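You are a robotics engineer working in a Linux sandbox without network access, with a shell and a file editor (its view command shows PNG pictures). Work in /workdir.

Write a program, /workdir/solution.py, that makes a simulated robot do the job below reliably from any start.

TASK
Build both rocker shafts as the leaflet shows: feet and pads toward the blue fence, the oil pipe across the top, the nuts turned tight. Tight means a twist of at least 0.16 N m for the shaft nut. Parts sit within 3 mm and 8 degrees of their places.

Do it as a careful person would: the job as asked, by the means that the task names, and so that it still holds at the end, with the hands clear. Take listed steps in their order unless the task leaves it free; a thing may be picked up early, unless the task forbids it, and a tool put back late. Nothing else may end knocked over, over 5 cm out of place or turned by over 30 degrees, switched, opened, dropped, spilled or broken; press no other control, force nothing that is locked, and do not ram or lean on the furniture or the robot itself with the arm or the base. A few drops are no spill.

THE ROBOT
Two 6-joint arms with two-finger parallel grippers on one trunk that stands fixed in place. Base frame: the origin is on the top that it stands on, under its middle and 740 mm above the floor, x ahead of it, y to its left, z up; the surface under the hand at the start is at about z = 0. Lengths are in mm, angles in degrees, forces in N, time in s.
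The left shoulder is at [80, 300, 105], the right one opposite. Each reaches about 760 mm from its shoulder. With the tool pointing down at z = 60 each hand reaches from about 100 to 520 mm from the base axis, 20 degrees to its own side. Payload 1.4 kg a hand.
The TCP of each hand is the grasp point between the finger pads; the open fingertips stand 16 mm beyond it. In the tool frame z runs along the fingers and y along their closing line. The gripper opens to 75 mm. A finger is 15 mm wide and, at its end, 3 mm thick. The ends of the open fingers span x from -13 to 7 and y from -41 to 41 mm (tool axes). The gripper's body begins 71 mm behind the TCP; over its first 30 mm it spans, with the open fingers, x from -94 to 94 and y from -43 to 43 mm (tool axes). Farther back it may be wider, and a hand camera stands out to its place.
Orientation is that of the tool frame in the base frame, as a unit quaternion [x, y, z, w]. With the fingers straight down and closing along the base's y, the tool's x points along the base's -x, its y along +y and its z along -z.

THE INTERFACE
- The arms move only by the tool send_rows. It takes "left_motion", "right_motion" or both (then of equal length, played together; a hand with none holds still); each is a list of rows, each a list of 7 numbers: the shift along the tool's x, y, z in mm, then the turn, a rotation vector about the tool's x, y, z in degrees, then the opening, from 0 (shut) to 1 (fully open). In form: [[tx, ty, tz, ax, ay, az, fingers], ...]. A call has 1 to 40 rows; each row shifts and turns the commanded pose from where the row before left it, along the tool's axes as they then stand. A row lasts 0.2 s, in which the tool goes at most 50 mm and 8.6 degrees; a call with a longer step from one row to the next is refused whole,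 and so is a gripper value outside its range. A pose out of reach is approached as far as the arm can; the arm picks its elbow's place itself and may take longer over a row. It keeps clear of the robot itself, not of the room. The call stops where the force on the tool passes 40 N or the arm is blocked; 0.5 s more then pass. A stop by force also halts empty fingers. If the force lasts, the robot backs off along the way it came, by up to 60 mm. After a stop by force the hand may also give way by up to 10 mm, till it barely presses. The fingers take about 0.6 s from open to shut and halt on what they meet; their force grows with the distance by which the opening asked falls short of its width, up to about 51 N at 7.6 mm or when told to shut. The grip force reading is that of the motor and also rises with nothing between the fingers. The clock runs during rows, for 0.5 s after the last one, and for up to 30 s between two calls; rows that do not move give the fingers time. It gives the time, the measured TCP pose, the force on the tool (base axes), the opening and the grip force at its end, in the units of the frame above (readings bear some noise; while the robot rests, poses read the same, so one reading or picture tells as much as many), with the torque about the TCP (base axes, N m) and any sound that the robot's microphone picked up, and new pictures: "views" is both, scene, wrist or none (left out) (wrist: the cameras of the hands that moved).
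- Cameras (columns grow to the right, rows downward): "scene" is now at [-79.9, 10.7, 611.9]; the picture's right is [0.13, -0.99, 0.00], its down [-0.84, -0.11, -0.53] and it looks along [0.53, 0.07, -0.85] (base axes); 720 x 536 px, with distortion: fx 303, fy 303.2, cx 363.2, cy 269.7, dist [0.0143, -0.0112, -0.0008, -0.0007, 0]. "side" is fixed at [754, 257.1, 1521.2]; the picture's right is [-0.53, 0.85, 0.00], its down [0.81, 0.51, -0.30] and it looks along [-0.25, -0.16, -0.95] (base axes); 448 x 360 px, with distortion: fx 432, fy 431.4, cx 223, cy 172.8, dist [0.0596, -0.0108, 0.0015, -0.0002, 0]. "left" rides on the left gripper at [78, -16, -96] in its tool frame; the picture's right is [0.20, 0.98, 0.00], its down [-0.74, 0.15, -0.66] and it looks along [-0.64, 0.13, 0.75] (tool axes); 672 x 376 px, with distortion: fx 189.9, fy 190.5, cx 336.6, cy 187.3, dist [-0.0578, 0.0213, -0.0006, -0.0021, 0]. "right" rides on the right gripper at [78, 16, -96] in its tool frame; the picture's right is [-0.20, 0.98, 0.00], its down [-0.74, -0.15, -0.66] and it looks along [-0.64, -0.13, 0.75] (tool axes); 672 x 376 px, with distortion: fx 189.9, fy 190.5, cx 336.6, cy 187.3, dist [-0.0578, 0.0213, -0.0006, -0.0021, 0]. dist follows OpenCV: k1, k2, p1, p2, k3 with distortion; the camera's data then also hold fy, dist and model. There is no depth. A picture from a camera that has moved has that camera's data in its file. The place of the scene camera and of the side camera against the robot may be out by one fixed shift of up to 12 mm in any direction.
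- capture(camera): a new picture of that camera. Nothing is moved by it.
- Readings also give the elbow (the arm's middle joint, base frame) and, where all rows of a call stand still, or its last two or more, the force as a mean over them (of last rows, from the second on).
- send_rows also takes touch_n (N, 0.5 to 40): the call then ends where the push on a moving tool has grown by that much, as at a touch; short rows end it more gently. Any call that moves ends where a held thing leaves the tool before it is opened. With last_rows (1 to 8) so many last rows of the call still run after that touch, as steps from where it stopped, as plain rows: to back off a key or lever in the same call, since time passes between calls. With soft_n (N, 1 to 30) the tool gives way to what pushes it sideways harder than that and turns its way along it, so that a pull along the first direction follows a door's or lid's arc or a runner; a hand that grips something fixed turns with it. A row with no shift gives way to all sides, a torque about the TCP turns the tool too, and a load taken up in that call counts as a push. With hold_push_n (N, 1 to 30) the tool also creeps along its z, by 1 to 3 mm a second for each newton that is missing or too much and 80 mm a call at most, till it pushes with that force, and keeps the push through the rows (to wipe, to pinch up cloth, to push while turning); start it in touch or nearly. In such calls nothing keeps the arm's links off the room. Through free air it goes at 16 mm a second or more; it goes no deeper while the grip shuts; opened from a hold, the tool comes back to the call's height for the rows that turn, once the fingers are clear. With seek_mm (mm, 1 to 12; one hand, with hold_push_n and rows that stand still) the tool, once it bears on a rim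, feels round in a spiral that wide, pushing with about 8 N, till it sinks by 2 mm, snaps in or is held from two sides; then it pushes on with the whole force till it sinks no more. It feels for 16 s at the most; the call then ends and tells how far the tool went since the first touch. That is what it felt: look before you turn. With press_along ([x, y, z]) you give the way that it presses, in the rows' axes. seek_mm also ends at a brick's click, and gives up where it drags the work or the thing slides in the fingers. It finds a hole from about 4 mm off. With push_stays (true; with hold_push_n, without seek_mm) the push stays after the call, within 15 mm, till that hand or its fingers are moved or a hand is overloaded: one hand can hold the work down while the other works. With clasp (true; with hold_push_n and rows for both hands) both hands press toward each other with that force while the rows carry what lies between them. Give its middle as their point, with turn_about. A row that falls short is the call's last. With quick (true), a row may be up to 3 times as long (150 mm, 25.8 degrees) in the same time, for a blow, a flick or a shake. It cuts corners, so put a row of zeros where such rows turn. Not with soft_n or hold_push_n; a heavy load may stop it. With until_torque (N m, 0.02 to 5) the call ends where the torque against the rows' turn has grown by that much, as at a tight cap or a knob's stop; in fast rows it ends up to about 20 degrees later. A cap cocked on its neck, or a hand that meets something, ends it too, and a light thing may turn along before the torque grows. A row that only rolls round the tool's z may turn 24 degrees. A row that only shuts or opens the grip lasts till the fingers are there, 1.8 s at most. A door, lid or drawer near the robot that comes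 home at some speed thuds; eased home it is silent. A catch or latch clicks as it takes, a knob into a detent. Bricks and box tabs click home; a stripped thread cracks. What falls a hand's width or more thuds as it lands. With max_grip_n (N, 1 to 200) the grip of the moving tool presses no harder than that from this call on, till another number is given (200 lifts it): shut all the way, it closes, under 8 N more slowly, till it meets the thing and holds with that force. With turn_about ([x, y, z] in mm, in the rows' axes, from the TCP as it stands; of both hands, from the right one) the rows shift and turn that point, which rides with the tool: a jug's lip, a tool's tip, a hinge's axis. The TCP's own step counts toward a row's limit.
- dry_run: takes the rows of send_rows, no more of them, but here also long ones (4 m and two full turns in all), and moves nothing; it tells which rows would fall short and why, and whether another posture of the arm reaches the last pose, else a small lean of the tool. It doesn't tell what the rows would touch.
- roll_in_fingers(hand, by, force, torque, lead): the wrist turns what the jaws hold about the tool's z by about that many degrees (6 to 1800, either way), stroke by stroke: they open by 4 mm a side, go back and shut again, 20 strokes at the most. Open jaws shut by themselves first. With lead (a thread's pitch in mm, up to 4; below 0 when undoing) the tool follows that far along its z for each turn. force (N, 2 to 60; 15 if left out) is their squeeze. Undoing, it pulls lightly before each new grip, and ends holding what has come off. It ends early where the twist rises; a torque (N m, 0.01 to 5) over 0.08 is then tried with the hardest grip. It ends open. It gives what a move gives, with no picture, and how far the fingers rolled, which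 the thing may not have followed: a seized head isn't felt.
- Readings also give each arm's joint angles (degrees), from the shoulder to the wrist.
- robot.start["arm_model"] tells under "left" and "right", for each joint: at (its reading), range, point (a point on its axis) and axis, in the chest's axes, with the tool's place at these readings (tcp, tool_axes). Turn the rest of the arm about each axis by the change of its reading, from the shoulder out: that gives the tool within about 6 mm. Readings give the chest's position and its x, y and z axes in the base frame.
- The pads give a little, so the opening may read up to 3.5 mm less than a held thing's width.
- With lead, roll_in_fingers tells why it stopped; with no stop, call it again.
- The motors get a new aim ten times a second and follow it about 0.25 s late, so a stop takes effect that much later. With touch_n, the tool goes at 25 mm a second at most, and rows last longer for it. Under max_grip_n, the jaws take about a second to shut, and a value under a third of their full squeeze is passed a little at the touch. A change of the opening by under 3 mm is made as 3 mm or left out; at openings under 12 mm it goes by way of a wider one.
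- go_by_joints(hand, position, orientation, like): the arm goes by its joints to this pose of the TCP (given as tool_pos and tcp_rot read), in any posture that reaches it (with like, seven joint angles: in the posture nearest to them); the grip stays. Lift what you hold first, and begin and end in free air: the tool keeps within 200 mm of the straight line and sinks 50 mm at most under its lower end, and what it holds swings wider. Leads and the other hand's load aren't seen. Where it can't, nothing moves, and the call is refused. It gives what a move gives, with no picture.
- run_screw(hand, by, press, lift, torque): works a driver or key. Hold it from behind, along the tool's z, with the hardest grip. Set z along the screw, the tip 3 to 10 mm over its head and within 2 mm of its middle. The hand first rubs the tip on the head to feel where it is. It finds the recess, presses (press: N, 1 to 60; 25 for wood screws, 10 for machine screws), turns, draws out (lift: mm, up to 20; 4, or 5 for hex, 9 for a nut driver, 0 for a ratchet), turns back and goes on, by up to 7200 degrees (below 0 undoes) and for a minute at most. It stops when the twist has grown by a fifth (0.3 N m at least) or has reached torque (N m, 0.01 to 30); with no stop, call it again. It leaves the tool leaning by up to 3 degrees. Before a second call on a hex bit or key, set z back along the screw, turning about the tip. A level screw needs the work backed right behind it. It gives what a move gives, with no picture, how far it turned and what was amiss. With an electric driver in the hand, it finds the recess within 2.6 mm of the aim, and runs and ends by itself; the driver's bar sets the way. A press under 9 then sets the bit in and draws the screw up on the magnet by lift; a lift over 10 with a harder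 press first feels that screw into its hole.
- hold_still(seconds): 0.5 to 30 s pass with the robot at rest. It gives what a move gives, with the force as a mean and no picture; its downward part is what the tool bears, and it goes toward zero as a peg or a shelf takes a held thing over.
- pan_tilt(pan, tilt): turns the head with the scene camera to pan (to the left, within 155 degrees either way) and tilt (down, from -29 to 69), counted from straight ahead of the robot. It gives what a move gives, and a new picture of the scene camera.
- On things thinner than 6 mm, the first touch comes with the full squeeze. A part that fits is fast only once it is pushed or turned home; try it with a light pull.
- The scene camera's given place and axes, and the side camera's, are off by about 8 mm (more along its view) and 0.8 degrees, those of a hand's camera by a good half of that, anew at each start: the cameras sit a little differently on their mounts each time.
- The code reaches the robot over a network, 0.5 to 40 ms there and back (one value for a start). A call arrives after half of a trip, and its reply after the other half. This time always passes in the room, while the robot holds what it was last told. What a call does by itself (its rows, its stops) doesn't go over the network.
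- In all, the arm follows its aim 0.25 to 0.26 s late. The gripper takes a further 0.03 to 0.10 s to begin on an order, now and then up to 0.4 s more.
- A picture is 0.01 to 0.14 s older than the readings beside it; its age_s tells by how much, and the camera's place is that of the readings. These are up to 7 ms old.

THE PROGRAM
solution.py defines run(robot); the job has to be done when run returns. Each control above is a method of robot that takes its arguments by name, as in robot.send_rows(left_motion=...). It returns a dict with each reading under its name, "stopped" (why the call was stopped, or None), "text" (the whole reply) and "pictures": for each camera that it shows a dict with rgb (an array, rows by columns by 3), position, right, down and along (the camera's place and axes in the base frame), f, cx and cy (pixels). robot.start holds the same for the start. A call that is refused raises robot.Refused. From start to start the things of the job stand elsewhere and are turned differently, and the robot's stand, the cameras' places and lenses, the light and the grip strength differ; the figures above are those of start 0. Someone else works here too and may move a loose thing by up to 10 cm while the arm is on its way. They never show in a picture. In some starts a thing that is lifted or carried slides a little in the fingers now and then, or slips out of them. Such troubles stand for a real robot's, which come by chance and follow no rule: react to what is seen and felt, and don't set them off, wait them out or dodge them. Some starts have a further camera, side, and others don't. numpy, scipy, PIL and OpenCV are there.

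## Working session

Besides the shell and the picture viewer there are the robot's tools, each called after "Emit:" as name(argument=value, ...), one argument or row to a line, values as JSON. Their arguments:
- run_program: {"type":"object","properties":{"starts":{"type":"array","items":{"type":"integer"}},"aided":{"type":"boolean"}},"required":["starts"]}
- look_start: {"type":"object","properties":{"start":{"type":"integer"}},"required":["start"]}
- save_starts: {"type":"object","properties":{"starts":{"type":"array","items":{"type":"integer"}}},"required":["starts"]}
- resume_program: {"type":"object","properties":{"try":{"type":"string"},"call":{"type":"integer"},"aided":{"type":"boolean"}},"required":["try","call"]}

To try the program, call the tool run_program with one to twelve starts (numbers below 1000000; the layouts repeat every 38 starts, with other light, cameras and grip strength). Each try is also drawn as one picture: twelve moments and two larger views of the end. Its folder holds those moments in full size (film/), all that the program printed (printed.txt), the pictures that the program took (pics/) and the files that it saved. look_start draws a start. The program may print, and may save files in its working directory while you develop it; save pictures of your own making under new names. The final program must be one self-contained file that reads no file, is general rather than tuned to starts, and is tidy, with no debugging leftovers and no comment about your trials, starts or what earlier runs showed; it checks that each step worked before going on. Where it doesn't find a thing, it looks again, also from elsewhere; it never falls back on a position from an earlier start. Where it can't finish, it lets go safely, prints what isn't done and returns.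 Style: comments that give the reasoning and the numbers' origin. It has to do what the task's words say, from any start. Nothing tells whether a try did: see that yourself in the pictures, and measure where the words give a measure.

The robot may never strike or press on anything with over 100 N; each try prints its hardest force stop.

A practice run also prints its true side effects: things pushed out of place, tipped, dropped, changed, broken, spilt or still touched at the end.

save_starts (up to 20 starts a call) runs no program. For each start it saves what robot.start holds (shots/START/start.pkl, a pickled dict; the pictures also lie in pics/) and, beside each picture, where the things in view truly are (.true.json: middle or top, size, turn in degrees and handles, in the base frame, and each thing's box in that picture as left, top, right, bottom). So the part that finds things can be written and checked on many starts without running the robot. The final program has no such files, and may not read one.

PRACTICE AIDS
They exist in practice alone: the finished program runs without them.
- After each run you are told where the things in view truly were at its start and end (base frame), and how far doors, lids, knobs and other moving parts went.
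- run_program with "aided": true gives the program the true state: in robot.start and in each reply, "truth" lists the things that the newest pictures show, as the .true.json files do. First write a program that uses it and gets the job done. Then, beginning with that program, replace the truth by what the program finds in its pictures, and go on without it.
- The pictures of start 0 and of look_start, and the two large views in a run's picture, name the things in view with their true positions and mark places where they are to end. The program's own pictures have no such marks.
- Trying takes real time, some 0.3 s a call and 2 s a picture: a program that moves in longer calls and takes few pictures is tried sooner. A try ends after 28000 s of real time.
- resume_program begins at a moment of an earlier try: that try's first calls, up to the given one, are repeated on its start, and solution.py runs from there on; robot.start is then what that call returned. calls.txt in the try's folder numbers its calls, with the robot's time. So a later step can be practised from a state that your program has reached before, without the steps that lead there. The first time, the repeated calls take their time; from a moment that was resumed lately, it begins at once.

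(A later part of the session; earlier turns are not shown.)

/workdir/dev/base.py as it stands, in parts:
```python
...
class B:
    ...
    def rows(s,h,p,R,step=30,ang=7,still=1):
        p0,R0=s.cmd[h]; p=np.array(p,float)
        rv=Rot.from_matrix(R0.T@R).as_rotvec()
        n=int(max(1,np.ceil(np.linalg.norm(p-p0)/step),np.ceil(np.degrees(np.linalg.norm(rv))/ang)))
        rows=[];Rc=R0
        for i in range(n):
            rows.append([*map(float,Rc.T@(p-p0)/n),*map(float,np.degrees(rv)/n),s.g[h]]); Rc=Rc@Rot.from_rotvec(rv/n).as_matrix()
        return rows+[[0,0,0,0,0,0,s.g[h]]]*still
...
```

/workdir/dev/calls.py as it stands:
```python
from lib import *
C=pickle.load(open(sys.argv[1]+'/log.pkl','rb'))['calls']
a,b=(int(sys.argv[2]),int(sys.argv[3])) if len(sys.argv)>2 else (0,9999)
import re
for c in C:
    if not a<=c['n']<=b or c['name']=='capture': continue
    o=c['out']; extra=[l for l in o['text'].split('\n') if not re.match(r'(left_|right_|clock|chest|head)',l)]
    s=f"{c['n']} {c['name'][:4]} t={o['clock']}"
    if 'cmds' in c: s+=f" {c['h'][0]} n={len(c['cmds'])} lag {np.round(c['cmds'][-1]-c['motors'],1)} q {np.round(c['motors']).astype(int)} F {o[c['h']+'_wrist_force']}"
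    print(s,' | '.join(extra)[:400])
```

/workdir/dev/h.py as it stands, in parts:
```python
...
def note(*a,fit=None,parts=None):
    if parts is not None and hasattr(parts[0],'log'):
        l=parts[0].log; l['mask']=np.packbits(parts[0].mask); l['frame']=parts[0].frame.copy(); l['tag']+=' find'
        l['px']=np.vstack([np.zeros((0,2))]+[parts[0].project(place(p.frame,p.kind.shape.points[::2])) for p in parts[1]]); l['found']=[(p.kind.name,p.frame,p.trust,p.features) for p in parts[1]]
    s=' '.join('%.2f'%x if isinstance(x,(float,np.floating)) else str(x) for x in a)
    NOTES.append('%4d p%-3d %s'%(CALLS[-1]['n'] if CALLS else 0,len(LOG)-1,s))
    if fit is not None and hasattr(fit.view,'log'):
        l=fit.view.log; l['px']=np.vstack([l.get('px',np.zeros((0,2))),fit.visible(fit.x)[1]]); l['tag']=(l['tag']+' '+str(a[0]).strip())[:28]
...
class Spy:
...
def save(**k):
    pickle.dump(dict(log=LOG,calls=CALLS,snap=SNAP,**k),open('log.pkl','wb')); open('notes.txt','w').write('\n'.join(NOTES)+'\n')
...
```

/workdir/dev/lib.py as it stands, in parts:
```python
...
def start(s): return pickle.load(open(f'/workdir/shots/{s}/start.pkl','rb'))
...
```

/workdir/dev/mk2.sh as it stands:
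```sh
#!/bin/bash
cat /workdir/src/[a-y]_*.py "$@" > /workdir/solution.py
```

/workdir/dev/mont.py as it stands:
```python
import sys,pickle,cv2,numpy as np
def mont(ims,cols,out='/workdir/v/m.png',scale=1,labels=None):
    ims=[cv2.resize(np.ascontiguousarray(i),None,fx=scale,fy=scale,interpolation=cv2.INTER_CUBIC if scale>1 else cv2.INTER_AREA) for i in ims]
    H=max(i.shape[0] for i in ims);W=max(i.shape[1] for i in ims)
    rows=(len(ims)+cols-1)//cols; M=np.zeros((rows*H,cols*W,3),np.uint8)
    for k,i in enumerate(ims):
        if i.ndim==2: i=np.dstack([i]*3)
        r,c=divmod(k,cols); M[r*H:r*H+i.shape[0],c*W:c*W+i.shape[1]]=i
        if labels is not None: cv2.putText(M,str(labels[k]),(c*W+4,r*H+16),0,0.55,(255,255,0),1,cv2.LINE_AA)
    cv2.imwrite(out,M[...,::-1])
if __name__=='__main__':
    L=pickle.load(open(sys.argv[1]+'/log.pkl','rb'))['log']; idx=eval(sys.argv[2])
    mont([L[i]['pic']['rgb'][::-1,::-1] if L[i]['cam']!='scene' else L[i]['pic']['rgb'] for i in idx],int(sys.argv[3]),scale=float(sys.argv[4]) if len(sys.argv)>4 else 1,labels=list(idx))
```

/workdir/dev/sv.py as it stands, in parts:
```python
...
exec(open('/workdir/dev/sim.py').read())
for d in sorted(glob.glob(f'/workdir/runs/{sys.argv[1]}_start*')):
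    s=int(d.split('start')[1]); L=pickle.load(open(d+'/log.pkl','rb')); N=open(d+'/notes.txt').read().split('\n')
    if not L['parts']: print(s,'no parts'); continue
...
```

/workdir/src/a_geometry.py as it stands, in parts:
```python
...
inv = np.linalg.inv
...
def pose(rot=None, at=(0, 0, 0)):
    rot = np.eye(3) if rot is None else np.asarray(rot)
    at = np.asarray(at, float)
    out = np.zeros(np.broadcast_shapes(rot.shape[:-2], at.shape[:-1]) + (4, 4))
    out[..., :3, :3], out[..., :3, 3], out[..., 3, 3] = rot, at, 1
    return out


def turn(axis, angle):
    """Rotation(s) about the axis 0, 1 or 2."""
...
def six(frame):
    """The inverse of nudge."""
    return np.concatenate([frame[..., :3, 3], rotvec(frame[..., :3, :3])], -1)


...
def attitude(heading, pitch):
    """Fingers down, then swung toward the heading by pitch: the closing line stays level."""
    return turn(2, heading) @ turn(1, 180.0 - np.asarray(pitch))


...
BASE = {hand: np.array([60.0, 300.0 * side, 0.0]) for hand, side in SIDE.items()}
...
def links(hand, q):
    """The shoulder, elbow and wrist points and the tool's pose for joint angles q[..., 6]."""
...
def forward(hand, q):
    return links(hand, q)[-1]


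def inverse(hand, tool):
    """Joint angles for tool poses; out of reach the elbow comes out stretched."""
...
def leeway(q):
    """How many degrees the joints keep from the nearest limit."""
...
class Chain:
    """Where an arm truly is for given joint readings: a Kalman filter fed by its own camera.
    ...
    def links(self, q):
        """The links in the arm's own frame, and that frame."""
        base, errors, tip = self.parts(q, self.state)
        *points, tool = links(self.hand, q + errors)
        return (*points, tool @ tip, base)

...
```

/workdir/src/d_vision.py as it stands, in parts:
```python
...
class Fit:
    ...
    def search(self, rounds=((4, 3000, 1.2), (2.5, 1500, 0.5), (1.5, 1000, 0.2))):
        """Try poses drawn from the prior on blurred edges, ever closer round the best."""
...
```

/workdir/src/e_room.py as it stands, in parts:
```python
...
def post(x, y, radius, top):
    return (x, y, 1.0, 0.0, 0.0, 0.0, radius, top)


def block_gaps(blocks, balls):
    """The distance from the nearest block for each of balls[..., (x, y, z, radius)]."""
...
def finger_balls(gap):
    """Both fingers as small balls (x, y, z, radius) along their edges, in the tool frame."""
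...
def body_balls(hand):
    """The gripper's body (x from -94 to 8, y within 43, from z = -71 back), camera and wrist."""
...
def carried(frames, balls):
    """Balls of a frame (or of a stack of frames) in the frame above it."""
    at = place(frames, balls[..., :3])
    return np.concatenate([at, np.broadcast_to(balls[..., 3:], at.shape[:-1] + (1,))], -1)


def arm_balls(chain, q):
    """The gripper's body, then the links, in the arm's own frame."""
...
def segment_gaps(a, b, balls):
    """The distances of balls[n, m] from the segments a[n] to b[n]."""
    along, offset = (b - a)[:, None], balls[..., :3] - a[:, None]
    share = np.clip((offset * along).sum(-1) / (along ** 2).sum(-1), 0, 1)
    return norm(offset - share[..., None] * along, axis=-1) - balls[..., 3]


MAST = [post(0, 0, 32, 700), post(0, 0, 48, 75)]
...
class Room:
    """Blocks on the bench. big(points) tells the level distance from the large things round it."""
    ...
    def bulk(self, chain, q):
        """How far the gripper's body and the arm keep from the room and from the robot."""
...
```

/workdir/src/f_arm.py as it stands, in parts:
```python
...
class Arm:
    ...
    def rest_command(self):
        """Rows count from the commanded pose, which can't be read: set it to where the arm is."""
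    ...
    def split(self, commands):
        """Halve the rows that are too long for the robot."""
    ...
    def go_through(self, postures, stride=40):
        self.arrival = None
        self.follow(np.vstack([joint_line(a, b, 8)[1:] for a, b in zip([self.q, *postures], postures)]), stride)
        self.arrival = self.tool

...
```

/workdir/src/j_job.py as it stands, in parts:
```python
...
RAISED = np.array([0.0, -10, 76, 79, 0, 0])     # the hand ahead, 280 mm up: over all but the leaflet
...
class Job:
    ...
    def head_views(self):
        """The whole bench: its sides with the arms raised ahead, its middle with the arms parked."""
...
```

```bash
cd /workdir/dev; grep -v -E "found|survey" ../runs/022_start3/notes.txt | cut -c1-150 | sed -n '14,75p'
```

```text
  36 p14  lookout left 0.21 438.50
  40 p15    fixture [0. 0. 0. 0. 0. 0.] 0.00 0
  40 p15  lookout left 0.40 141.39
  42 p16    fixture [0. 0. 0. 0. 0. 0.] 0.00 0
  42 p16  lookout left 0.43 348.69
  44 p17    fixture [0. 0. 0. 0. 0. 0.] 0.00 0
  44 p17  lookout left 0.34 455.72
  46 p18    fixture [0. 0. 0. 0. 0. 0.] 0.00 0
  46 p18  lookout left 0.15 341.88
  48 p19    fixture [0. 0. 0. 0. 0. 0.] 0.00 0
  48 p19  SNAP 48 0 clock [122.6]
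  48 p19  plan pedestal direct 19.48 ideal 18.98
  48 p19    chosen 19.48 left [ 229.9 -159.5] pitch 25 heading 85.00 to [349.9 216.3] -88.92 drop 42.10
  51 p20    see pedestal [-0.2  0.2 -0.  -0.  -0.   0.   7.  -3.1 -1.8] 0.04 colour 0.01
  51 p20  TROUBLE the pedestal isn't where it was
  68 p25  plan pedestal direct 18.98 ideal 18.98
  68 p25    chosen 18.98 left [258.  -81.6] pitch 25 heading 90.00 to [349.9 216.3] -88.92 drop 42.10
  72 p26    see pedestal [ 0.  -0.1 -0.2  0.   0.1 -0.  -1.8  1.4 -0.2] 0.68 colour 0.00
  74 p27    see pedestal [ 0.   0.1 -0.3  0.  -0.  -0.   0.3  0.2 -0.4] 0.68 colour 0.04
  77 p27    grasp off [ 0.8  0.2  0.6  0.1 -0.   0.5] gap 33.10
  79 p28    load [ 0.6 -0.1 -0.6 -0.  -0.1  0.8] 0.73 wide [ 1.1 -0.  -0.8 -0.  -0.3  1.1] 0.73
  81 p29    load [ 0.2  0.  -0.2 -0.   0.4  0.4] 0.70 wide [ 0.4  0.1 -0.3 -0.   0.7  0.6] 0.71
  81 p29    fixture [ 0.2  0.1  0.5 -0.1 -0.  -0.2] 0.67 282
  87 p30    load [-0.   0.  -0.2 -0.   0.8  0.1] 0.67 wide [-0.2  0.  -0.1 -0.   1.3  0.1] 0.67
  87 p30    fixture [-0.4  0.4  0.1 -0.2 -0.  -0.2] 0.67 269
  89 p30    entry [ -0.5   1.8 126.9   0.2  -0.2   0.4] [ 4.6 -2.6  2.8]
  90 p30    down 104.50 [ -0.7   2.8 125.6   3.2  -0.8   0.7] [ 1.6  0.4 10.7]
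  93 p30  lookout left 0.85 240.48
  96 p31    fixture [ 0.1 -0.4  0.3 -0.4  0.1  0.2] 0.63 285
  96 p31    seated pedestal 40.00 [ 0.  -0.2  0.7  0.6] 0.77 62 colour 0.00
  96 p31  SNAP 96 1 clock [238.3]
  96 p31  plan pedestal direct 12.49 ideal 18.54
  96 p31    chosen 12.49 left [167.6 270.4] pitch 30 heading 90.00 to [352.3  86.3] -88.92 drop 38.10
  99 p32    see pedestal [ 0.3 -0.   0.8  0.   0.1  0.   4.8 -0.   0.4] 0.73 colour 0.00
 100 p32  TROUBLE the fingers met something beside the pedestal
 117 p37  plan pedestal direct 11.38 ideal 18.48
 117 p37    chosen 11.38 left [167.7 270.5] pitch 30 heading 90.00 to [352.3  86.3] -88.92 drop 38.10
 121 p38    see pedestal [ 0.3  0.   0.5 -0.   0.1  0.   4.7 -0.   0.1] 0.68 colour 0.00
 122 p38  TROUBLE the fingers met something beside the pedestal
 139 p43  plan pedestal direct 11.34 ideal 18.48
 139 p43    chosen 11.34 left [167.7 270.4] pitch 30 heading 90.00 to [352.3  86.3] -88.92 drop 38.10
 143 p44    see pedestal [ 0.2  0.   0.4 -0.   0.1  0.   4.7 -0.2  0.1] 0.69 colour 0.00
 144 p44  TROUBLE the fingers met something beside the pedestal
 161 p49  plan pedestal direct 11.34 ideal 18.48
 161 p49    chosen 11.34 left [167.6 270.4] pitch 30 heading 90.00 to [352.3  86.3] -88.92 drop 38.10
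 165 p50    see pedestal [ 0.2  0.   0.4 -0.   0.1  0.   4.3 -0.3  0.2] 0.68 colour 0.00
 166 p50  TROUBLE the fingers met something beside the pedestal
 183 p55  plan pedestal direct 11.27 ideal 18.48
 183 p55    chosen 11.27 left [167.7 270.4] pitch 30 heading 90.00 to [352.3  86.3] -88.92 drop 38.10
 187 p56    see pedestal [ 0.2  0.1  0.3 -0.   0.1  0.   4.6 -0.4  0.5] 0.69 colour 0.00
 188 p56  TROUBLE the fingers met something beside the pedestal
 205 p61  plan pedestal direct 11.23 ideal 18.48
 205 p61    chosen 11.23 left [167.7 270.4] pitch 30 heading 90.00 to [352.3  86.3] -88.92 drop 38.10
 209 p62    see pedestal [ 0.1  0.1  0.2 -0.   0.1  0.   4.6 -0.2  0.5] 0.69 colour 0.00
 210 p62  TROUBLE the fingers met something beside the pedestal
 227 p67  plan pedestal direct 11.28 ideal 18.48
 227 p67    chosen 11.28 left [167.7 270.4] pitch 30 heading 90.00 to [352.3  86.3] -88.92 drop 38.10
 231 p68    see pedestal [ 0.2  0.1  0.3 -0.   0.1  0.   4.9 -0.2  0.4] 0.70 colour 0.00
 232 p68  TROUBLE the fingers met something beside the pedestal
```

```bash
cd /workdir/dev; python3 calls.py ../runs/022_start3 97 102; grep -v -E "found|survey" ../runs/022_start0/notes.txt | grep -B8 TROUB | cut -c1-150 | head -48; grep "TROUB" ../runs/022_start0/notes.txt | head -3
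```

```text
97 send t=242.9 l n=15 lag [ 6.7 -2.4  6.5 -3.   4.6 -6.3] q [  3 -39 140  71  25  72] F [1.5, -0.6, 1.8] left hand out of reach, approached as far as the arm can: row 10 (row 10: the arm would meet the robot's body; short by 6.0 mm and 3.0 degrees) | left joints allow a turn about the tool's z of: [0.0, -30.0]
98 send t=244.1 l n=2 lag [ 6.1 -2.3  6.3 -2.7  4.3 -6.4] q [  3 -40 140  71  25  72] F [1.2, -0.6, 2.5] left joints allow a turn about the tool's z of: [30.0, -30.0]
100 send t=246.9 l n=16 lag [ 5.8 -1.1 12.7 -9.4  4.6 -8.2] q [  3 -41 144  67  25  72] F [1.0, -1.5, 3.0] left hand out of reach, approached as far as the arm can: row 11 (row 11: the arm would meet the robot's body; short by 6.0 mm and 1.0 degrees) | left joints allow a turn about the tool's z of: [0.0, -20.0]
101 go_b t=247.7 
102 send t=248.6 l n=2 lag [ 0.  -0.1  0.  -0.1 -0.  -0.2] q [  3 -41 144  67  25  72] F [0.2, 0.4, 0.7] left joints allow a turn about the tool's z of: [0.0, -20.0]
  87 p27    down 82.10 [-0.3  0.5 83.9  0.4 -0.1  0.1] [1.5 0.1 6.2]
  90 p27  lookout left 0.95 272.95
  93 p28    fixture [-1.9  0.2  1.1 -0.3  0.2  0.1] 0.64 384
  93 p28    seated pedestal 40.00 [-0.  -0.2  0.4 -0.8] 0.83 65 colour 0.00
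  93 p28  SNAP 93 1 clock [236.4]
  93 p28  plan pedestal direct 7.06 ideal 18.48
  93 p28    chosen 7.06 right [ 177.6 -228.7] pitch 40 heading 80.00 to [353.2 -16.2] -89.17 drop 30.10
  99 p29    see pedestal [-1.1 -0.2 -1.1 -0.1  0.   0.1  0.1 -5.3 -1. ] 0.73 colour 0.00
 100 p29  TROUBLE the fingers met something beside the pedestal
--
 356 p88  SNAP 356 9 clock [768.0]
 356 p88  plan exhaust rocker direct -inf ideal 28.00
 356 p88    chosen 19.55 left [100.6 154.3] pitch 10 heading -0.00 to [358.4 329.9] -43.71 drop None
 359 p89    see exhaust rocker [-0.2  0.   0.2  0.   0.  -0.  -8.6  0.2  2.1] 0.79 colour 0.00
 365 p90    see exhaust rocker [-0.   0.   0.   0.   0.  -0.  -0.2 -0.  -0.1] 0.77 colour 0.00
 370 p90    grasp off [-0.9 -1.1 -4.3  0.1  0.2  2.3] gap 33.30
 372 p91    load [ 0.2 -0.2 -0.5  0.  -0.4 -0.1] 0.80 wide [ 0.4 -0.1 -0.7  0.  -0.6 -0.1] 0.81
 374 p91    set down [ 64.9 -23.6  12.6  -4.1   0.6  -8.4]
 374 p91  TROUBLE something is in the way on the bench
 380 p91    set down [139.1  41.   11.5   0.5   3.2 -24.7]
 397 p96  plan exhaust rocker direct 14.01 ideal 28.00
 397 p96    chosen 19.30 right [  52.7 -791.8] pitch 25 heading -155.00 to [227.  134.7] -122.90 drop None
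 401 p97    see exhaust rocker [  0.6  -0.7   0.6   0.1   0.1  -0.   -0.6 -22.6  12.1] 0.35 colour 0.46
 401 p97  TROUBLE the exhaust rocker isn't where it was
 418 p102 plan exhaust rocker direct 13.98 ideal 28.00
 418 p102   chosen 19.31 right [  52.6 -792.2] pitch 40 heading -167.50 to [ 419.4 -441.1] 129.32 drop None
 422 p103   see exhaust rocker [  0.3  -1.1   1.3   0.1   0.1  -0.1  14.4 -25.9   6.4] 0.30 colour 0.51
 422 p103 TROUBLE the exhaust rocker isn't where it was
 439 p108 plan exhaust rocker direct 13.98 ideal 28.00
 439 p108   chosen 19.32 right [  52.9 -792.1] pitch 40 heading -167.50 to [ 419.4 -441.1] 129.32 drop None
 443 p109   see exhaust rocker [  0.5  -1.1   1.5   0.2   0.2  -0.1  13.5 -26.4   6.3] 0.30 colour 0.51
 443 p109 TROUBLE the exhaust rocker isn't where it was
 460 p114 plan exhaust rocker direct 14.04 ideal 28.00
 460 p114   chosen 19.30 right [  71.  -791.2] pitch 30 heading -155.00 to [227.  134.7] -122.90 drop None
 464 p115   see exhaust rocker [  0.9  -0.6   0.6   0.1   0.1  -0.   -5.2 -22.1  13.3] 0.34 colour 0.48
 464 p115 TROUBLE the exhaust rocker isn't where it was
 481 p120 plan exhaust rocker direct 14.10 ideal 28.00
 481 p120   chosen 19.30 right [  52.7 -792.6] pitch 25 heading -155.00 to [227.  134.7] -122.90 drop None
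 485 p121   see exhaust rocker [  0.4  -0.7   0.4   0.1   0.1  -0.   -0.4 -22.   12.6] 0.35 colour 0.46
 485 p121 TROUBLE the exhaust rocker isn't where it was
 502 p126 plan exhaust rocker direct 14.10 ideal 28.00
 502 p126   chosen 19.33 right [  51.6 -791.8] pitch 40 heading -167.50 to [ 440.7 -405.9] -140.45 drop None
 506 p127   see exhaust rocker [ -0.3  -1.    0.4   0.1   0.   -0.   12.2 -26.8   6.1] 0.30 colour 0.51
 506 p127 TROUBLE the exhaust rocker isn't where it was
 100 p29  TROUBLE the fingers met something beside the pedestal
 374 p91  TROUBLE something is in the way on the bench
 401 p97  TROUBLE the exhaust rocker isn't where it was
```

```bash
cd /workdir/dev; cat > short.py <<'EOF'
from lib import *
import re
for d in sorted(glob.glob(f'/workdir/runs/{sys.argv[1]}_start*')):
    for c in pickle.load(open(d+'/log.pkl','rb'))['calls']:
        t=c['out'].get('text','')
        if 'out of reach' in t or c['out'].get('stopped'):
            l=[x for x in t.split('\n') if 'out of reach' in x]; m=re.search(r'\((.*)\)',l[0]) if l else None
            print(d[-7:],c['n'],c.get('h','')[:1],len(c.get('cmds',[])),np.round(c['cmds'][-1]).astype(int) if 'cmds' in c else '',np.round(c['tool'][:3,3]).astype(int) if 'tool' in c else '',c['out'].get('stopped') or '',m.group(1)[:150].replace('the arm would meet ','').replace('degrees','d') if m else '')
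EOF
python3 short.py 022 | head -60
```

```text
_start0 100 r 10 [ 56 -58 163  51  32  55] [ 167 -230   49]  row 4: the robot's body; short by 7.0 mm and 0.0 d
_start0 357 l 22 [ -67  -29  138   72   -7 -100] [ 99 152  70]  row 19: the robot's body; short by 5.0 mm and 3.0 d
_start0 361 l 3 [ -72  -24  148   59   -8 -110] [ 93 146  26]  row 1: the robot's body; short by 7.0 mm and 3.0 d
_start0 362 l 3 [ -73  -24  149   59   -8 -114] [ 92 146  25]  row 1: the robot's body; short by 5.0 mm and 2.0 d
_start0 363 l 3 [ -74  -24  151   58   -8 -117] [ 92 146  25]  row 1: the robot's body; short by 6.0 mm and 3.0 d
_start0 364 l 3 [ -74  -24  152   57   -9 -119] [ 92 146  25]  row 1: the robot's body; short by 6.0 mm and 1.0 d
_start0 366 l 3 [ -75  -24  153   56   -9 -121] [ 92 146  25]  row 1: the robot's body; short by 6.0 mm and 1.0 d
_start0 367 l 3 [ -76  -24  154   55   -9 -121] [ 92 147  25]  row 1: the robot's body; short by 7.0 mm and 1.0 d
_start0 368 l 3 [ -76  -24  155   55   -9 -121] [ 92 147  25]  row 1: the robot's body; short by 6.0 mm and 1.0 d
_start0 369 l 3 [ -77  -24  157   54   -9 -121] [ 92 147  25]  row 1: the robot's body; short by 6.0 mm and 1.0 d
_start0 376 l 33 [ -70  -28  137   73   -7 -103] [454 163 145]  row 3: joint 4 at its end (1 is at the shoulder); short by 18.0 mm and 2.0 d
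_start0 377  0    row 1: joint 4 at its end (1 is at the shoulder); short by 12.0 mm and 3.0 d
_start2 544 l 9 [-20 -27 130  81   1 -39] [139 215 110]  row 5: the robot's body; short by 6.0 mm and 2.0 d
_start3 97 l 15 [  9 -42 146  68  29  66] [178 274  88]  row 10: the robot's body; short by 6.0 mm and 3.0 d
_start3 100 l 16 [  9 -42 157  58  29  64] [179 274  72]  row 11: the robot's body; short by 6.0 mm and 1.0 d
_start3 119 l 29 [  8 -42 146  69  29  67] [174 292  75]  row 25: the robot's body; short by 12.0 mm and 6.0 d
_start3 122 l 14 [  7 -42 156  58  29  67] [174 292  66]  row 6: the robot's body; short by 5.0 mm and 1.0 d
_start3 141 l 29 [  8 -42 146  69  29  67] [173 290  73]  row 25: the robot's body; short by 12.0 mm and 5.0 d
_start3 144 l 13 [  7 -42 156  58  29  67] [174 291  65]  row 5: the robot's body; short by 6.0 mm and 1.0 d
_start3 163 l 29 [  8 -42 146  69  29  67] [174 290  73]  row 25: the robot's body; short by 12.0 mm and 5.0 d
_start3 166 l 13 [  7 -42 156  58  29  66] [174 290  62]  row 6: the robot's body; short by 5.0 mm and 1.0 d
_start3 185 l 29 [  8 -42 146  69  29  68] [174 291  73]  row 25: the robot's body; short by 11.0 mm and 5.0 d
_start3 188 l 13 [  7 -42 156  58  30  67] [175 294  66]  row 5: the robot's body; short by 6.0 mm and 1.0 d
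_start3 207 l 29 [  8 -42 146  69  29  68] [174 290  74]  row 25: the robot's body; short by 11.0 mm and 5.0 d
_start3 210 l 13 [  7 -41 156  58  30  67] [175 292  66]  row 5: the robot's body; short by 6.0 mm and 1.0 d
_start3 229 l 29 [  8 -42 146  69  29  68] [173 289  73]  row 25: the robot's body; short by 10.0 mm and 5.0 d
_start3 232 l 12 [  7 -42 156  58  30  67] [174 289  65]  row 4: the robot's body; short by 5.0 mm and 1.0 d
```

```bash
cd /workdir; cat > dev/e16.py <<'EOF'
def run(robot):
    job=Job(Spy(robot)); job.head_views(); arm=job.arms['left']; arm.command=None
    arm.go_through([np.r_[100,RAISED[1:]],RAISED]); arm.rest_command(); rng=np.random.default_rng(int(robot.start['left_tool_pos'][2]*10)); out=[]; t0=time.time()
    room=Room([]); ch=arm.chain
    while len(out)<420 and time.time()-t0<500:
        mode=len(out)%3; c=np.array([0,0,0.]) if mode==2 else BASE['left']
        a=np.radians(rng.uniform(-10,100) if mode==2 else rng.uniform(-110,80)); u=np.array([np.cos(a),np.sin(a),0]); z=rng.choice([rng.uniform(8,60),rng.uniform(60,220)])
        R=attitude(rng.uniform(-180,180),rng.uniform(5,50)); r=np.linspace(270,30,31)
        T=pose(R,c+u*r[:,None]+(0,0,z)); q=inverse('left',T); ok=leeway(q)>0.5
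        n=np.argmin(np.r_[ok,False])
        if n<8: continue
        q=q[:n]; cl=room.bulk(ch,q)
        if cl[0]<45 or cl.min()>22: continue
        lead=np.linspace(arm.command,q[0],10)[1:]
        if room.bulk(ch,lead).min()<35: continue
        Q=np.vstack([arm.command,lead,q[1:]]); P=forward('left',Q); rows=np.c_[six(inv(P[:-1])@P[1:]),np.ones(len(Q)-1)]
        try: r=robot.dry_run(left_motion=rows.tolist())
        except robot.Refused as e: note('refused',e); continue
        out.append((mode,Q[1:],r['text']))
    save(out=out); print(len(out),time.time()-t0)
EOF
dev/mk2.sh dev/h.py dev/e16.py
```

```text
(no output)
```

Emit:
run_program(
  starts=[0],
)

```text
start 0: the program ran to its end; ended at 42 s after 436 calls; force stops 0; side effects: none; picture: runs/023_start0/film.png
truly, at the start (base frame, mm): shaft pedestal middle [134.0, -130.0, 11.0], turned -16.0 degrees; thrust washer middle [450.0, -127.0, 14.0], turned -90.0 degrees; inlet rocker middle [592.0, -18.0, 8.0], turned 168.0 degrees; spacer sleeve middle [536.0, -386.0, 12.0], turned -102.0 degrees; inlet rocker middle [264.0, 412.0, 8.0], turned 99.0 degrees; thrust washer middle [450.0, -189.0, 14.0], turned -90.0 degrees; shaft pedestal middle [183.0, -224.0, 11.0], turned -79.0 degrees; shaft pedestal middle [553.0, -175.0, 11.0], turned 27.0 degrees; thrust washer middle [450.0, -251.0, 14.0], turned -90.0 degrees; exhaust rocker middle [99.0, 154.0, 8.0], turned 36.0 degrees; spacer sleeve middle [372.0, -162.0, 12.0], turned 86.0 degrees; exhaust rocker middle [279.0, 248.0, 8.0], turned 47.0 degrees; thrust washer middle [450.0, -313.0, 14.0], turned -90.0 degrees; shaft pedestal middle [282.0, -332.0, 11.0], turned -14.0 degrees; oil pipe middle [170.0, -12.0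, 12.0], turned 139.0 degrees; shaft nut middle [523.0, 48.0, 8.0], turned -61.0 degrees
truly, at the end (base frame, mm): shaft pedestal middle [134.0, -130.0, 11.0], turned -16.0 degrees; thrust washer middle [450.0, -127.0, 14.0], turned -90.0 degrees; inlet rocker middle [592.0, -18.0, 8.0], turned 168.0 degrees; spacer sleeve middle [536.0, -386.0, 12.0], turned -102.0 degrees; inlet rocker middle [264.0, 412.0, 8.0], turned 99.0 degrees; thrust washer middle [450.0, -189.0, 14.0], turned -90.0 degrees; shaft pedestal middle [183.0, -224.0, 11.0], turned -79.0 degrees; shaft pedestal middle [553.0, -175.0, 11.0], turned 27.0 degrees; thrust washer middle [450.0, -251.0, 14.0], turned -90.0 degrees; exhaust rocker middle [99.0, 154.0, 8.0], turned 36.0 degrees; spacer sleeve middle [372.0, -162.0, 12.0], turned 86.0 degrees; exhaust rocker middle [279.0, 248.0, 8.0], turned 47.0 degrees; thrust washer middle [450.0, -313.0, 14.0], turned -90.0 degrees; shaft pedestal middle [282.0, -332.0, 11.0], turned -14.0 degrees; oil pipe middle [170.0, -12.0, 12.0], turned 139.0 degrees; shaft nut middle [523.0, 48.0, 8.0], turned -61.0 degrees
420 53.5741503238678
```

```bash
cd /workdir/dev; python3 - <<'EOF'
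import pickle
o=pickle.load(open('../runs/023_start0/log.pkl','rb'))['out']
for m,Q,t in o[:6]: print(m,len(Q),t[:420].replace('\n',' | '),'\n')
EOF
```

```text
0 35 left hand would fall short: row 24, 25, 26, 27, 28, 29, 30, 31, 32, 33, 34, 35 (row 24: the arm would meet the robot's body; short by 7.0 mm and 0.0 degrees; no clear posture reaches the last pose from here) 

1 36 left hand would fall short: row 20, 21, 22, 23, 24, 25, 26, 27, 28, 29, 30, 31, 32, 33, 34, 35, 36 (row 20: the arm would meet the robot's body; short by 6.0 mm and 0.0 degrees; no clear posture reaches the last pose from here) 

2 39 left hand would fall short: row 38, 39 (row 38: the arm would meet the robot's body; short by 10.0 mm and 0.0 degrees; no clear posture reaches the last pose from here; it does with the tool turned by [3.0, 23.0, -19.0] degrees about the base axes) 

0 38 left hand would fall short: row 21, 22, 23, 24, 25, 26, 27, 28, 29, 30, 31, 32, 33, 34, 35, 36, 37, 38 (row 21: the arm would meet the robot's body; short by 8.0 mm and 0.0 degrees; no clear posture reaches the last pose from here) 

1 32 left hand would fall short: row 27, 28, 29, 30, 31, 32 (row 27: the arm would meet the robot's body; short by 6.0 mm and 0.0 degrees; no clear posture reaches the last pose from here) 

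2 39 left hand would fall short: row 30, 31, 32, 33, 34, 35, 36, 37, 38, 39 (row 30: the arm would meet the robot's body; short by 4.0 mm and 0.0 degrees; no clear posture reaches the last pose from here) 
```

```bash
cd /workdir/dev; cat > keep.py <<'EOF'
from lib import *
import re
from collections import Counter
O=pickle.load(open('../runs/023_start0/log.pkl','rb'))['out']; B=[];FREE=[];why=Counter()
for m,Q,t in O:
    g=re.search(r'\(row (\d+): ([^;]*); short by ([\d.]+) mm',t)
    if not g: why['none']+=1; FREE+=list(Q[8:]); continue
    why[g.group(2)]+=1; k=int(g.group(1))-1
    if 'body' not in g.group(2) or k<9: continue
    FREE+=list(Q[8:k-1]); f=float(g.group(3))/8; B.append((m,Q[k]-f*(Q[k]-Q[k-1])))
M=np.array([b[0] for b in B]); q=np.array([b[1] for b in B]); FREE=np.array(FREE); ch=Chain('left')
if __name__=='__main__':
    print(why)
    sh,el,wr,pv,T,_=ch.links(q); E=arm_balls(ch,q); nb=len(body_balls('left')); Fi=carried(T,finger_balls(75))
    G=dict(body_base=block_gaps([post(60,300,48,140)],E[:,:nb]),body_up=segment_gaps(sh,el,E[:,:nb])-36,fing_base=block_gaps([post(60,300,48,140)],Fi),all_mast=block_gaps(MAST,E),fing_mast=block_gaps(MAST,Fi),wrist_up=segment_gaps(sh,el,E[:,nb+8:])-36)
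    g=np.array([v.min(1) for v in G.values()]); 
    for i,k in enumerate(G):
        s=g.argmin(0)==i
        if s.any(): print(k,s.sum(),np.percentile(g[i,s],(0,5,25,50,75,95,100)).round(),Counter(G[k][s].argmin(1).tolist()).most_common(6))
    print(nb,body_balls('left')[20:])
EOF
python3 keep.py
```

```text
Counter({"the arm would meet the robot's body": 370, 'none': 50})
body_base 53 [-10.  -9.   2.   6.  11.  20.  34.] [(27, 40), (23, 8), (22, 4), (20, 1)]
body_up 165 [-9.  4. 10. 13. 18. 36. 60.] [(27, 66), (23, 31), (20, 24), (22, 22), (21, 19), (19, 1)]
fing_base 31 [-3. -2.  4.  8. 11. 16. 34.] [(89, 8), (75, 4), (61, 3), (46, 3), (74, 3), (32, 2)]
all_mast 83 [-58. -48. -27. -16.  -7.   1.   5.] [(27, 28), (0, 11), (41, 9), (42, 9), (22, 7), (1, 6)]
fing_mast 38 [-33. -31.  -8.  -2.   4.   8.   8.] [(90, 8), (88, 3), (48, 3), (10, 3), (18, 3), (44, 2)]
31 [[ -20.    -56.    -76.     10.  ]
 [ -20.     56.    -76.     10.  ]
 [  -2.    -56.    -76.     10.  ]
 [  -2.     56.    -76.     10.  ]
 [ -44.5     0.   -122.     48.  ]
 [ -44.5     0.   -150.     38.  ]
 [ -44.5     0.   -175.     38.  ]
 [  78.    -16.3   -96.9    21.  ]
 [  18.     -3.76 -108.     13.  ]
 [  38.     -7.94 -108.     13.  ]
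 [  58.    -12.12 -108.     13.  ]]
```

```bash
cd /workdir/dev; cat > keep2.py <<'EOF'
from keep import *
from scipy.optimize import least_squares
sel=M<2; Qb=q[sel]; nb=31
def prep(Q):
    sh,el,wr,pv,T,_=ch.links(Q); E=np.concatenate([arm_balls(ch,Q)[:,:nb],carried(T,finger_balls(75)[::3])],1)
    Y=turn(2,Q[:,0]); base=np.einsum('nij,nki->nkj',Y,E[...,:3]-BASE['left']); U=Y@turn(1,Q[:,1]); up=np.einsum('nij,nki->nkj',U,E[...,:3]-sh[:,None])
    return base,up,E[...,3]
A=prep(Qb); mast=block_gaps(MAST,arm_balls(ch,Qb)).min(1); 
def gaps(p,A):
    base,up,r=A; r=r.copy(); r[:,27]+=p[7]; r[:,nb:]+=p[8]; r[:,20:24]+=p[9]
    g1=np.hypot(np.hypot(base[...,0]-p[0],base[...,1]),np.maximum(base[...,2]-p[2],0))-p[1]-r
    g2=np.sqrt((up[...,0]-p[3])**2+np.maximum(np.abs(up[...,1])-p[6],0)**2+np.minimum(up[...,2]-p[5],0)**2+np.maximum(up[...,2]-264,0)**2)-p[4]-r
    return g1.min(1),g2.min(1)
ok=mast>10
f=lambda p:np.minimum(*gaps(p,A))[ok]
p0=np.array([0,55,100,0,48,0,1,0,0,0.])
r=least_squares(lambda p:np.r_[f(p),0.05*(p-p0)],p0,loss='soft_l1',f_scale=4); print(r.x.round(1),np.percentile(f(r.x),(0,2,10,25,50,75,90,98,100)))
g=f(r.x); base,up,rr=A
for i in np.flatnonzero(ok)[np.argsort(-g)[:14]]: print(Qb[i].round(),forward('left',Qb[i])[:3,3].round(),[round(x[i]) for x in gaps(r.x,A)],round(mast[i]))
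EOF
python3 keep2.py
```

```text
[   7.5   16.4   96.4  136.9  306.4 -126.6 -348.7   30.6   43.5   35.3] [-13.69  -3.69  -2.24  -1.47  -0.22   1.28   3.75   6.23   9.9 ]
[-52. -24. 142.  66.  34.  97.] [104. 149.  47.] [25, 10] 99
[ 93. -32. 144.  68.  33.  89.] [106. 434.  57.] [9, 9] 99
[ -5. -26. 141.  75.  22. 115.] [185. 264.  51.] [9, 8] 99
[ 70. -34. 145.  68.  37.  89.] [165. 395.  58.] [7, 9] 99
[ 71. -24. 143.  74.  38. 111.] [164. 389.  52.] [6, 10] 99
[ -4. -26. 145.  71.  38. 107.] [175. 224.  47.] [6, 9] 99
[-35. -21. 144.  67.  32. 109.] [141. 181.  30.] [16, 6] 99
[-41. -32. 145.  64.  33.  84.] [128. 170.  51.] [13, 6] 99
[  35.  -26.  143.   71.  -26. -109.] [144. 402.  42.] [6, 8] 99
[ 38. -26. 144.  70.  21. 112.] [176. 364.  37.] [10, 6] 99
[-10. -23. 140.  81.  41. 116.] [156. 203.  70.] [6, 10] 99
[-36. -30. 142.  46.  11.  25.] [205. 178.  57.] [13, 5] 99
[ -1. -27. 142.  74.  26. 108.] [185. 262.  52.] [5, 8] 99
[ -8. -29. 144.  40.  10.  19.] [262. 258.  53.] [18, 5] 99
```

```bash
cd /workdir/dev; cat >> keep2.py <<'EOF'
print('---')
def gaps2(p,A):
    base,up,r=A; r=r.copy(); r[:,27]+=p[4]; r[:,nb:]+=p[5]
    g1=np.hypot(np.hypot(base[...,0],base[...,1]),np.maximum(base[...,2]-p[1],0))-p[0]-r
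    g2=np.sqrt(up[...,0]**2+np.maximum(np.abs(up[...,1])-p[3],0)**2+np.minimum(up[...,2],0)**2+np.maximum(up[...,2]-264,0)**2)-p[2]-r
    return g1.min(1),g2.min(1)
f=lambda p:np.minimum(*gaps2(p,A))[ok]; p0=np.array([55,80,48,10,0,0.])
for fix in (0,1):
    r=least_squares(lambda p:np.r_[f(p),0.1*(p-p0),10*fix*p[3:]],p0,loss='soft_l1',f_scale=4); print(r.x.round(1),np.percentile(f(r.x),(0,2,10,25,50,75,90,98,100)))
    g=f(r.x)
    for i in np.flatnonzero(ok)[np.argsort(-g)[:8]]: print(Qb[i].round(),forward('left',Qb[i])[:3,3].round(),[round(x[i]) for x in gaps2(r.x,A)])
EOF
python3 keep2.py | sed -n '/---/,$p'
```

```text
---
[ 65.7  68.7  64.2 -31.8  -1.6   3.5] [-19.52 -12.73  -7.41  -3.83  -0.13   3.58   7.81  20.06  41.97]
[  78.  -14.  143.   57.  -15. -112.] [ 92. 472.   8.] [49, 42]
[ 68. -26. 146.  50.  -8. -41.] [122. 440.  24.] [33, 29]
[ 72. -27. 139.  62.  -3. -33.] [116. 424.  59.] [35, 27]
[ 80. -21. 140.  68.  15. 117.] [ 93. 454.  39.] [36, 25]
[-62. -21. 142.  67.  16. 116.] [127. 162.  35.] [32, 23]
[-73. -24. 142.  66.   9. 112.] [119. 154.  39.] [32, 20]
[ 65. -26. 147.  51. -20. -68.] [113. 454.  24.] [24, 18]
[-63. -22. 147.  52.  21.  82.] [118. 147.  13.] [29, 18]
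[71.2 39.5 51.5 -8.5 -0.5  0.1] [-20.5  -10.93  -5.6   -3.07  -0.52   4.03  11.15  27.05  46.7 ]
[  78.  -14.  143.   57.  -15. -112.] [ 92. 472.   8.] [50, 47]
[ 80. -21. 140.  68.  15. 117.] [ 93. 454.  39.] [39, 32]
[ 68. -26. 146.  50.  -8. -41.] [122. 440.  24.] [36, 31]
[ 72. -27. 139.  62.  -3. -33.] [116. 424.  59.] [38, 30]
[-73. -24. 142.  66.   9. 112.] [119. 154.  39.] [38, 29]
[-62. -21. 142.  67.  16. 116.] [127. 162.  35.] [35, 27]
[-63. -22. 147.  52.  21.  82.] [118. 147.  13.] [31, 25]
[-60. -22. 139.  72.  18. 115.] [121. 164.  48.] [34, 24]
```

```bash
cd /workdir; ls; ls src dev runs; wc -l src/*.py; cat dev/mk2.sh
```

```text
dev
pics
runs
shots
solution.py
src
start0
v
dev:
allt.pkl
arms.pkl
ba.py
base.py
cal1.py
cal2.py
cal3.py
cal4.py
cal5.py
cal6.py
cal7.py
cal8.py
cal9.py
calls.py
cam.py
det.pkl
e1.py
e10.py
e11.py
e12.py
e13.py
e14.py
e15.py
e16.py
e2.py
e3.py
e4.py
e5.py
e6.py
e7.py
e8.py
e9.py
ed.py
edge.py
fing.pkl
fing1.py
fix1.py
fix2.py
fix3.py
fixtures.pkl
h.py
keep.py
keep2.py
kin.py
lag.py
layouts.py
lib.py
mk.sh
mk2.sh
mont.py
notes.txt
parts1.py
sh.py
short.py
sim.py
sv.py
t1.py
t10.py
t11.py
t12.py
t13.py
t14.py
t15.py
t2.py
t3.py
t4.py
t5.py
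t6.py
t7.py
t8.py
t9.py
t_fix.py
t_kin.py

runs:
002_start1
004_start0
005_start0
006_start0
007_start0
008_start0
008_start29
009_start0
009_start1
009_start21
010_start0
011_start0
012_start0
013_start0
014_start0
015_start0
015_start38
016_start0
017_start0
018_start0
019_start0
020_start0
021_start0
021_start1
021_start14
021_start17
021_start19
021_start2
021_start23
021_start3
022_start0
022_start1
022_start2
022_start3
023_start0

src:
a_geometry.py
b_shapes.py
c_parts.py
d_vision.py
e_room.py
f_arm.py
g_plan.py
h_find.py
i_moves.py
j_job.py
   234 src/a_geometry.py
   145 src/b_shapes.py
   147 src/c_parts.py
   248 src/d_vision.py
   194 src/e_room.py
   203 src/f_arm.py
    82 src/g_plan.py
   220 src/h_find.py
   266 src/i_moves.py
   391 src/j_job.py
  2130 total
#!/bin/bash
cat /workdir/src/[a-y]_*.py "$@" > /workdir/solution.py
```

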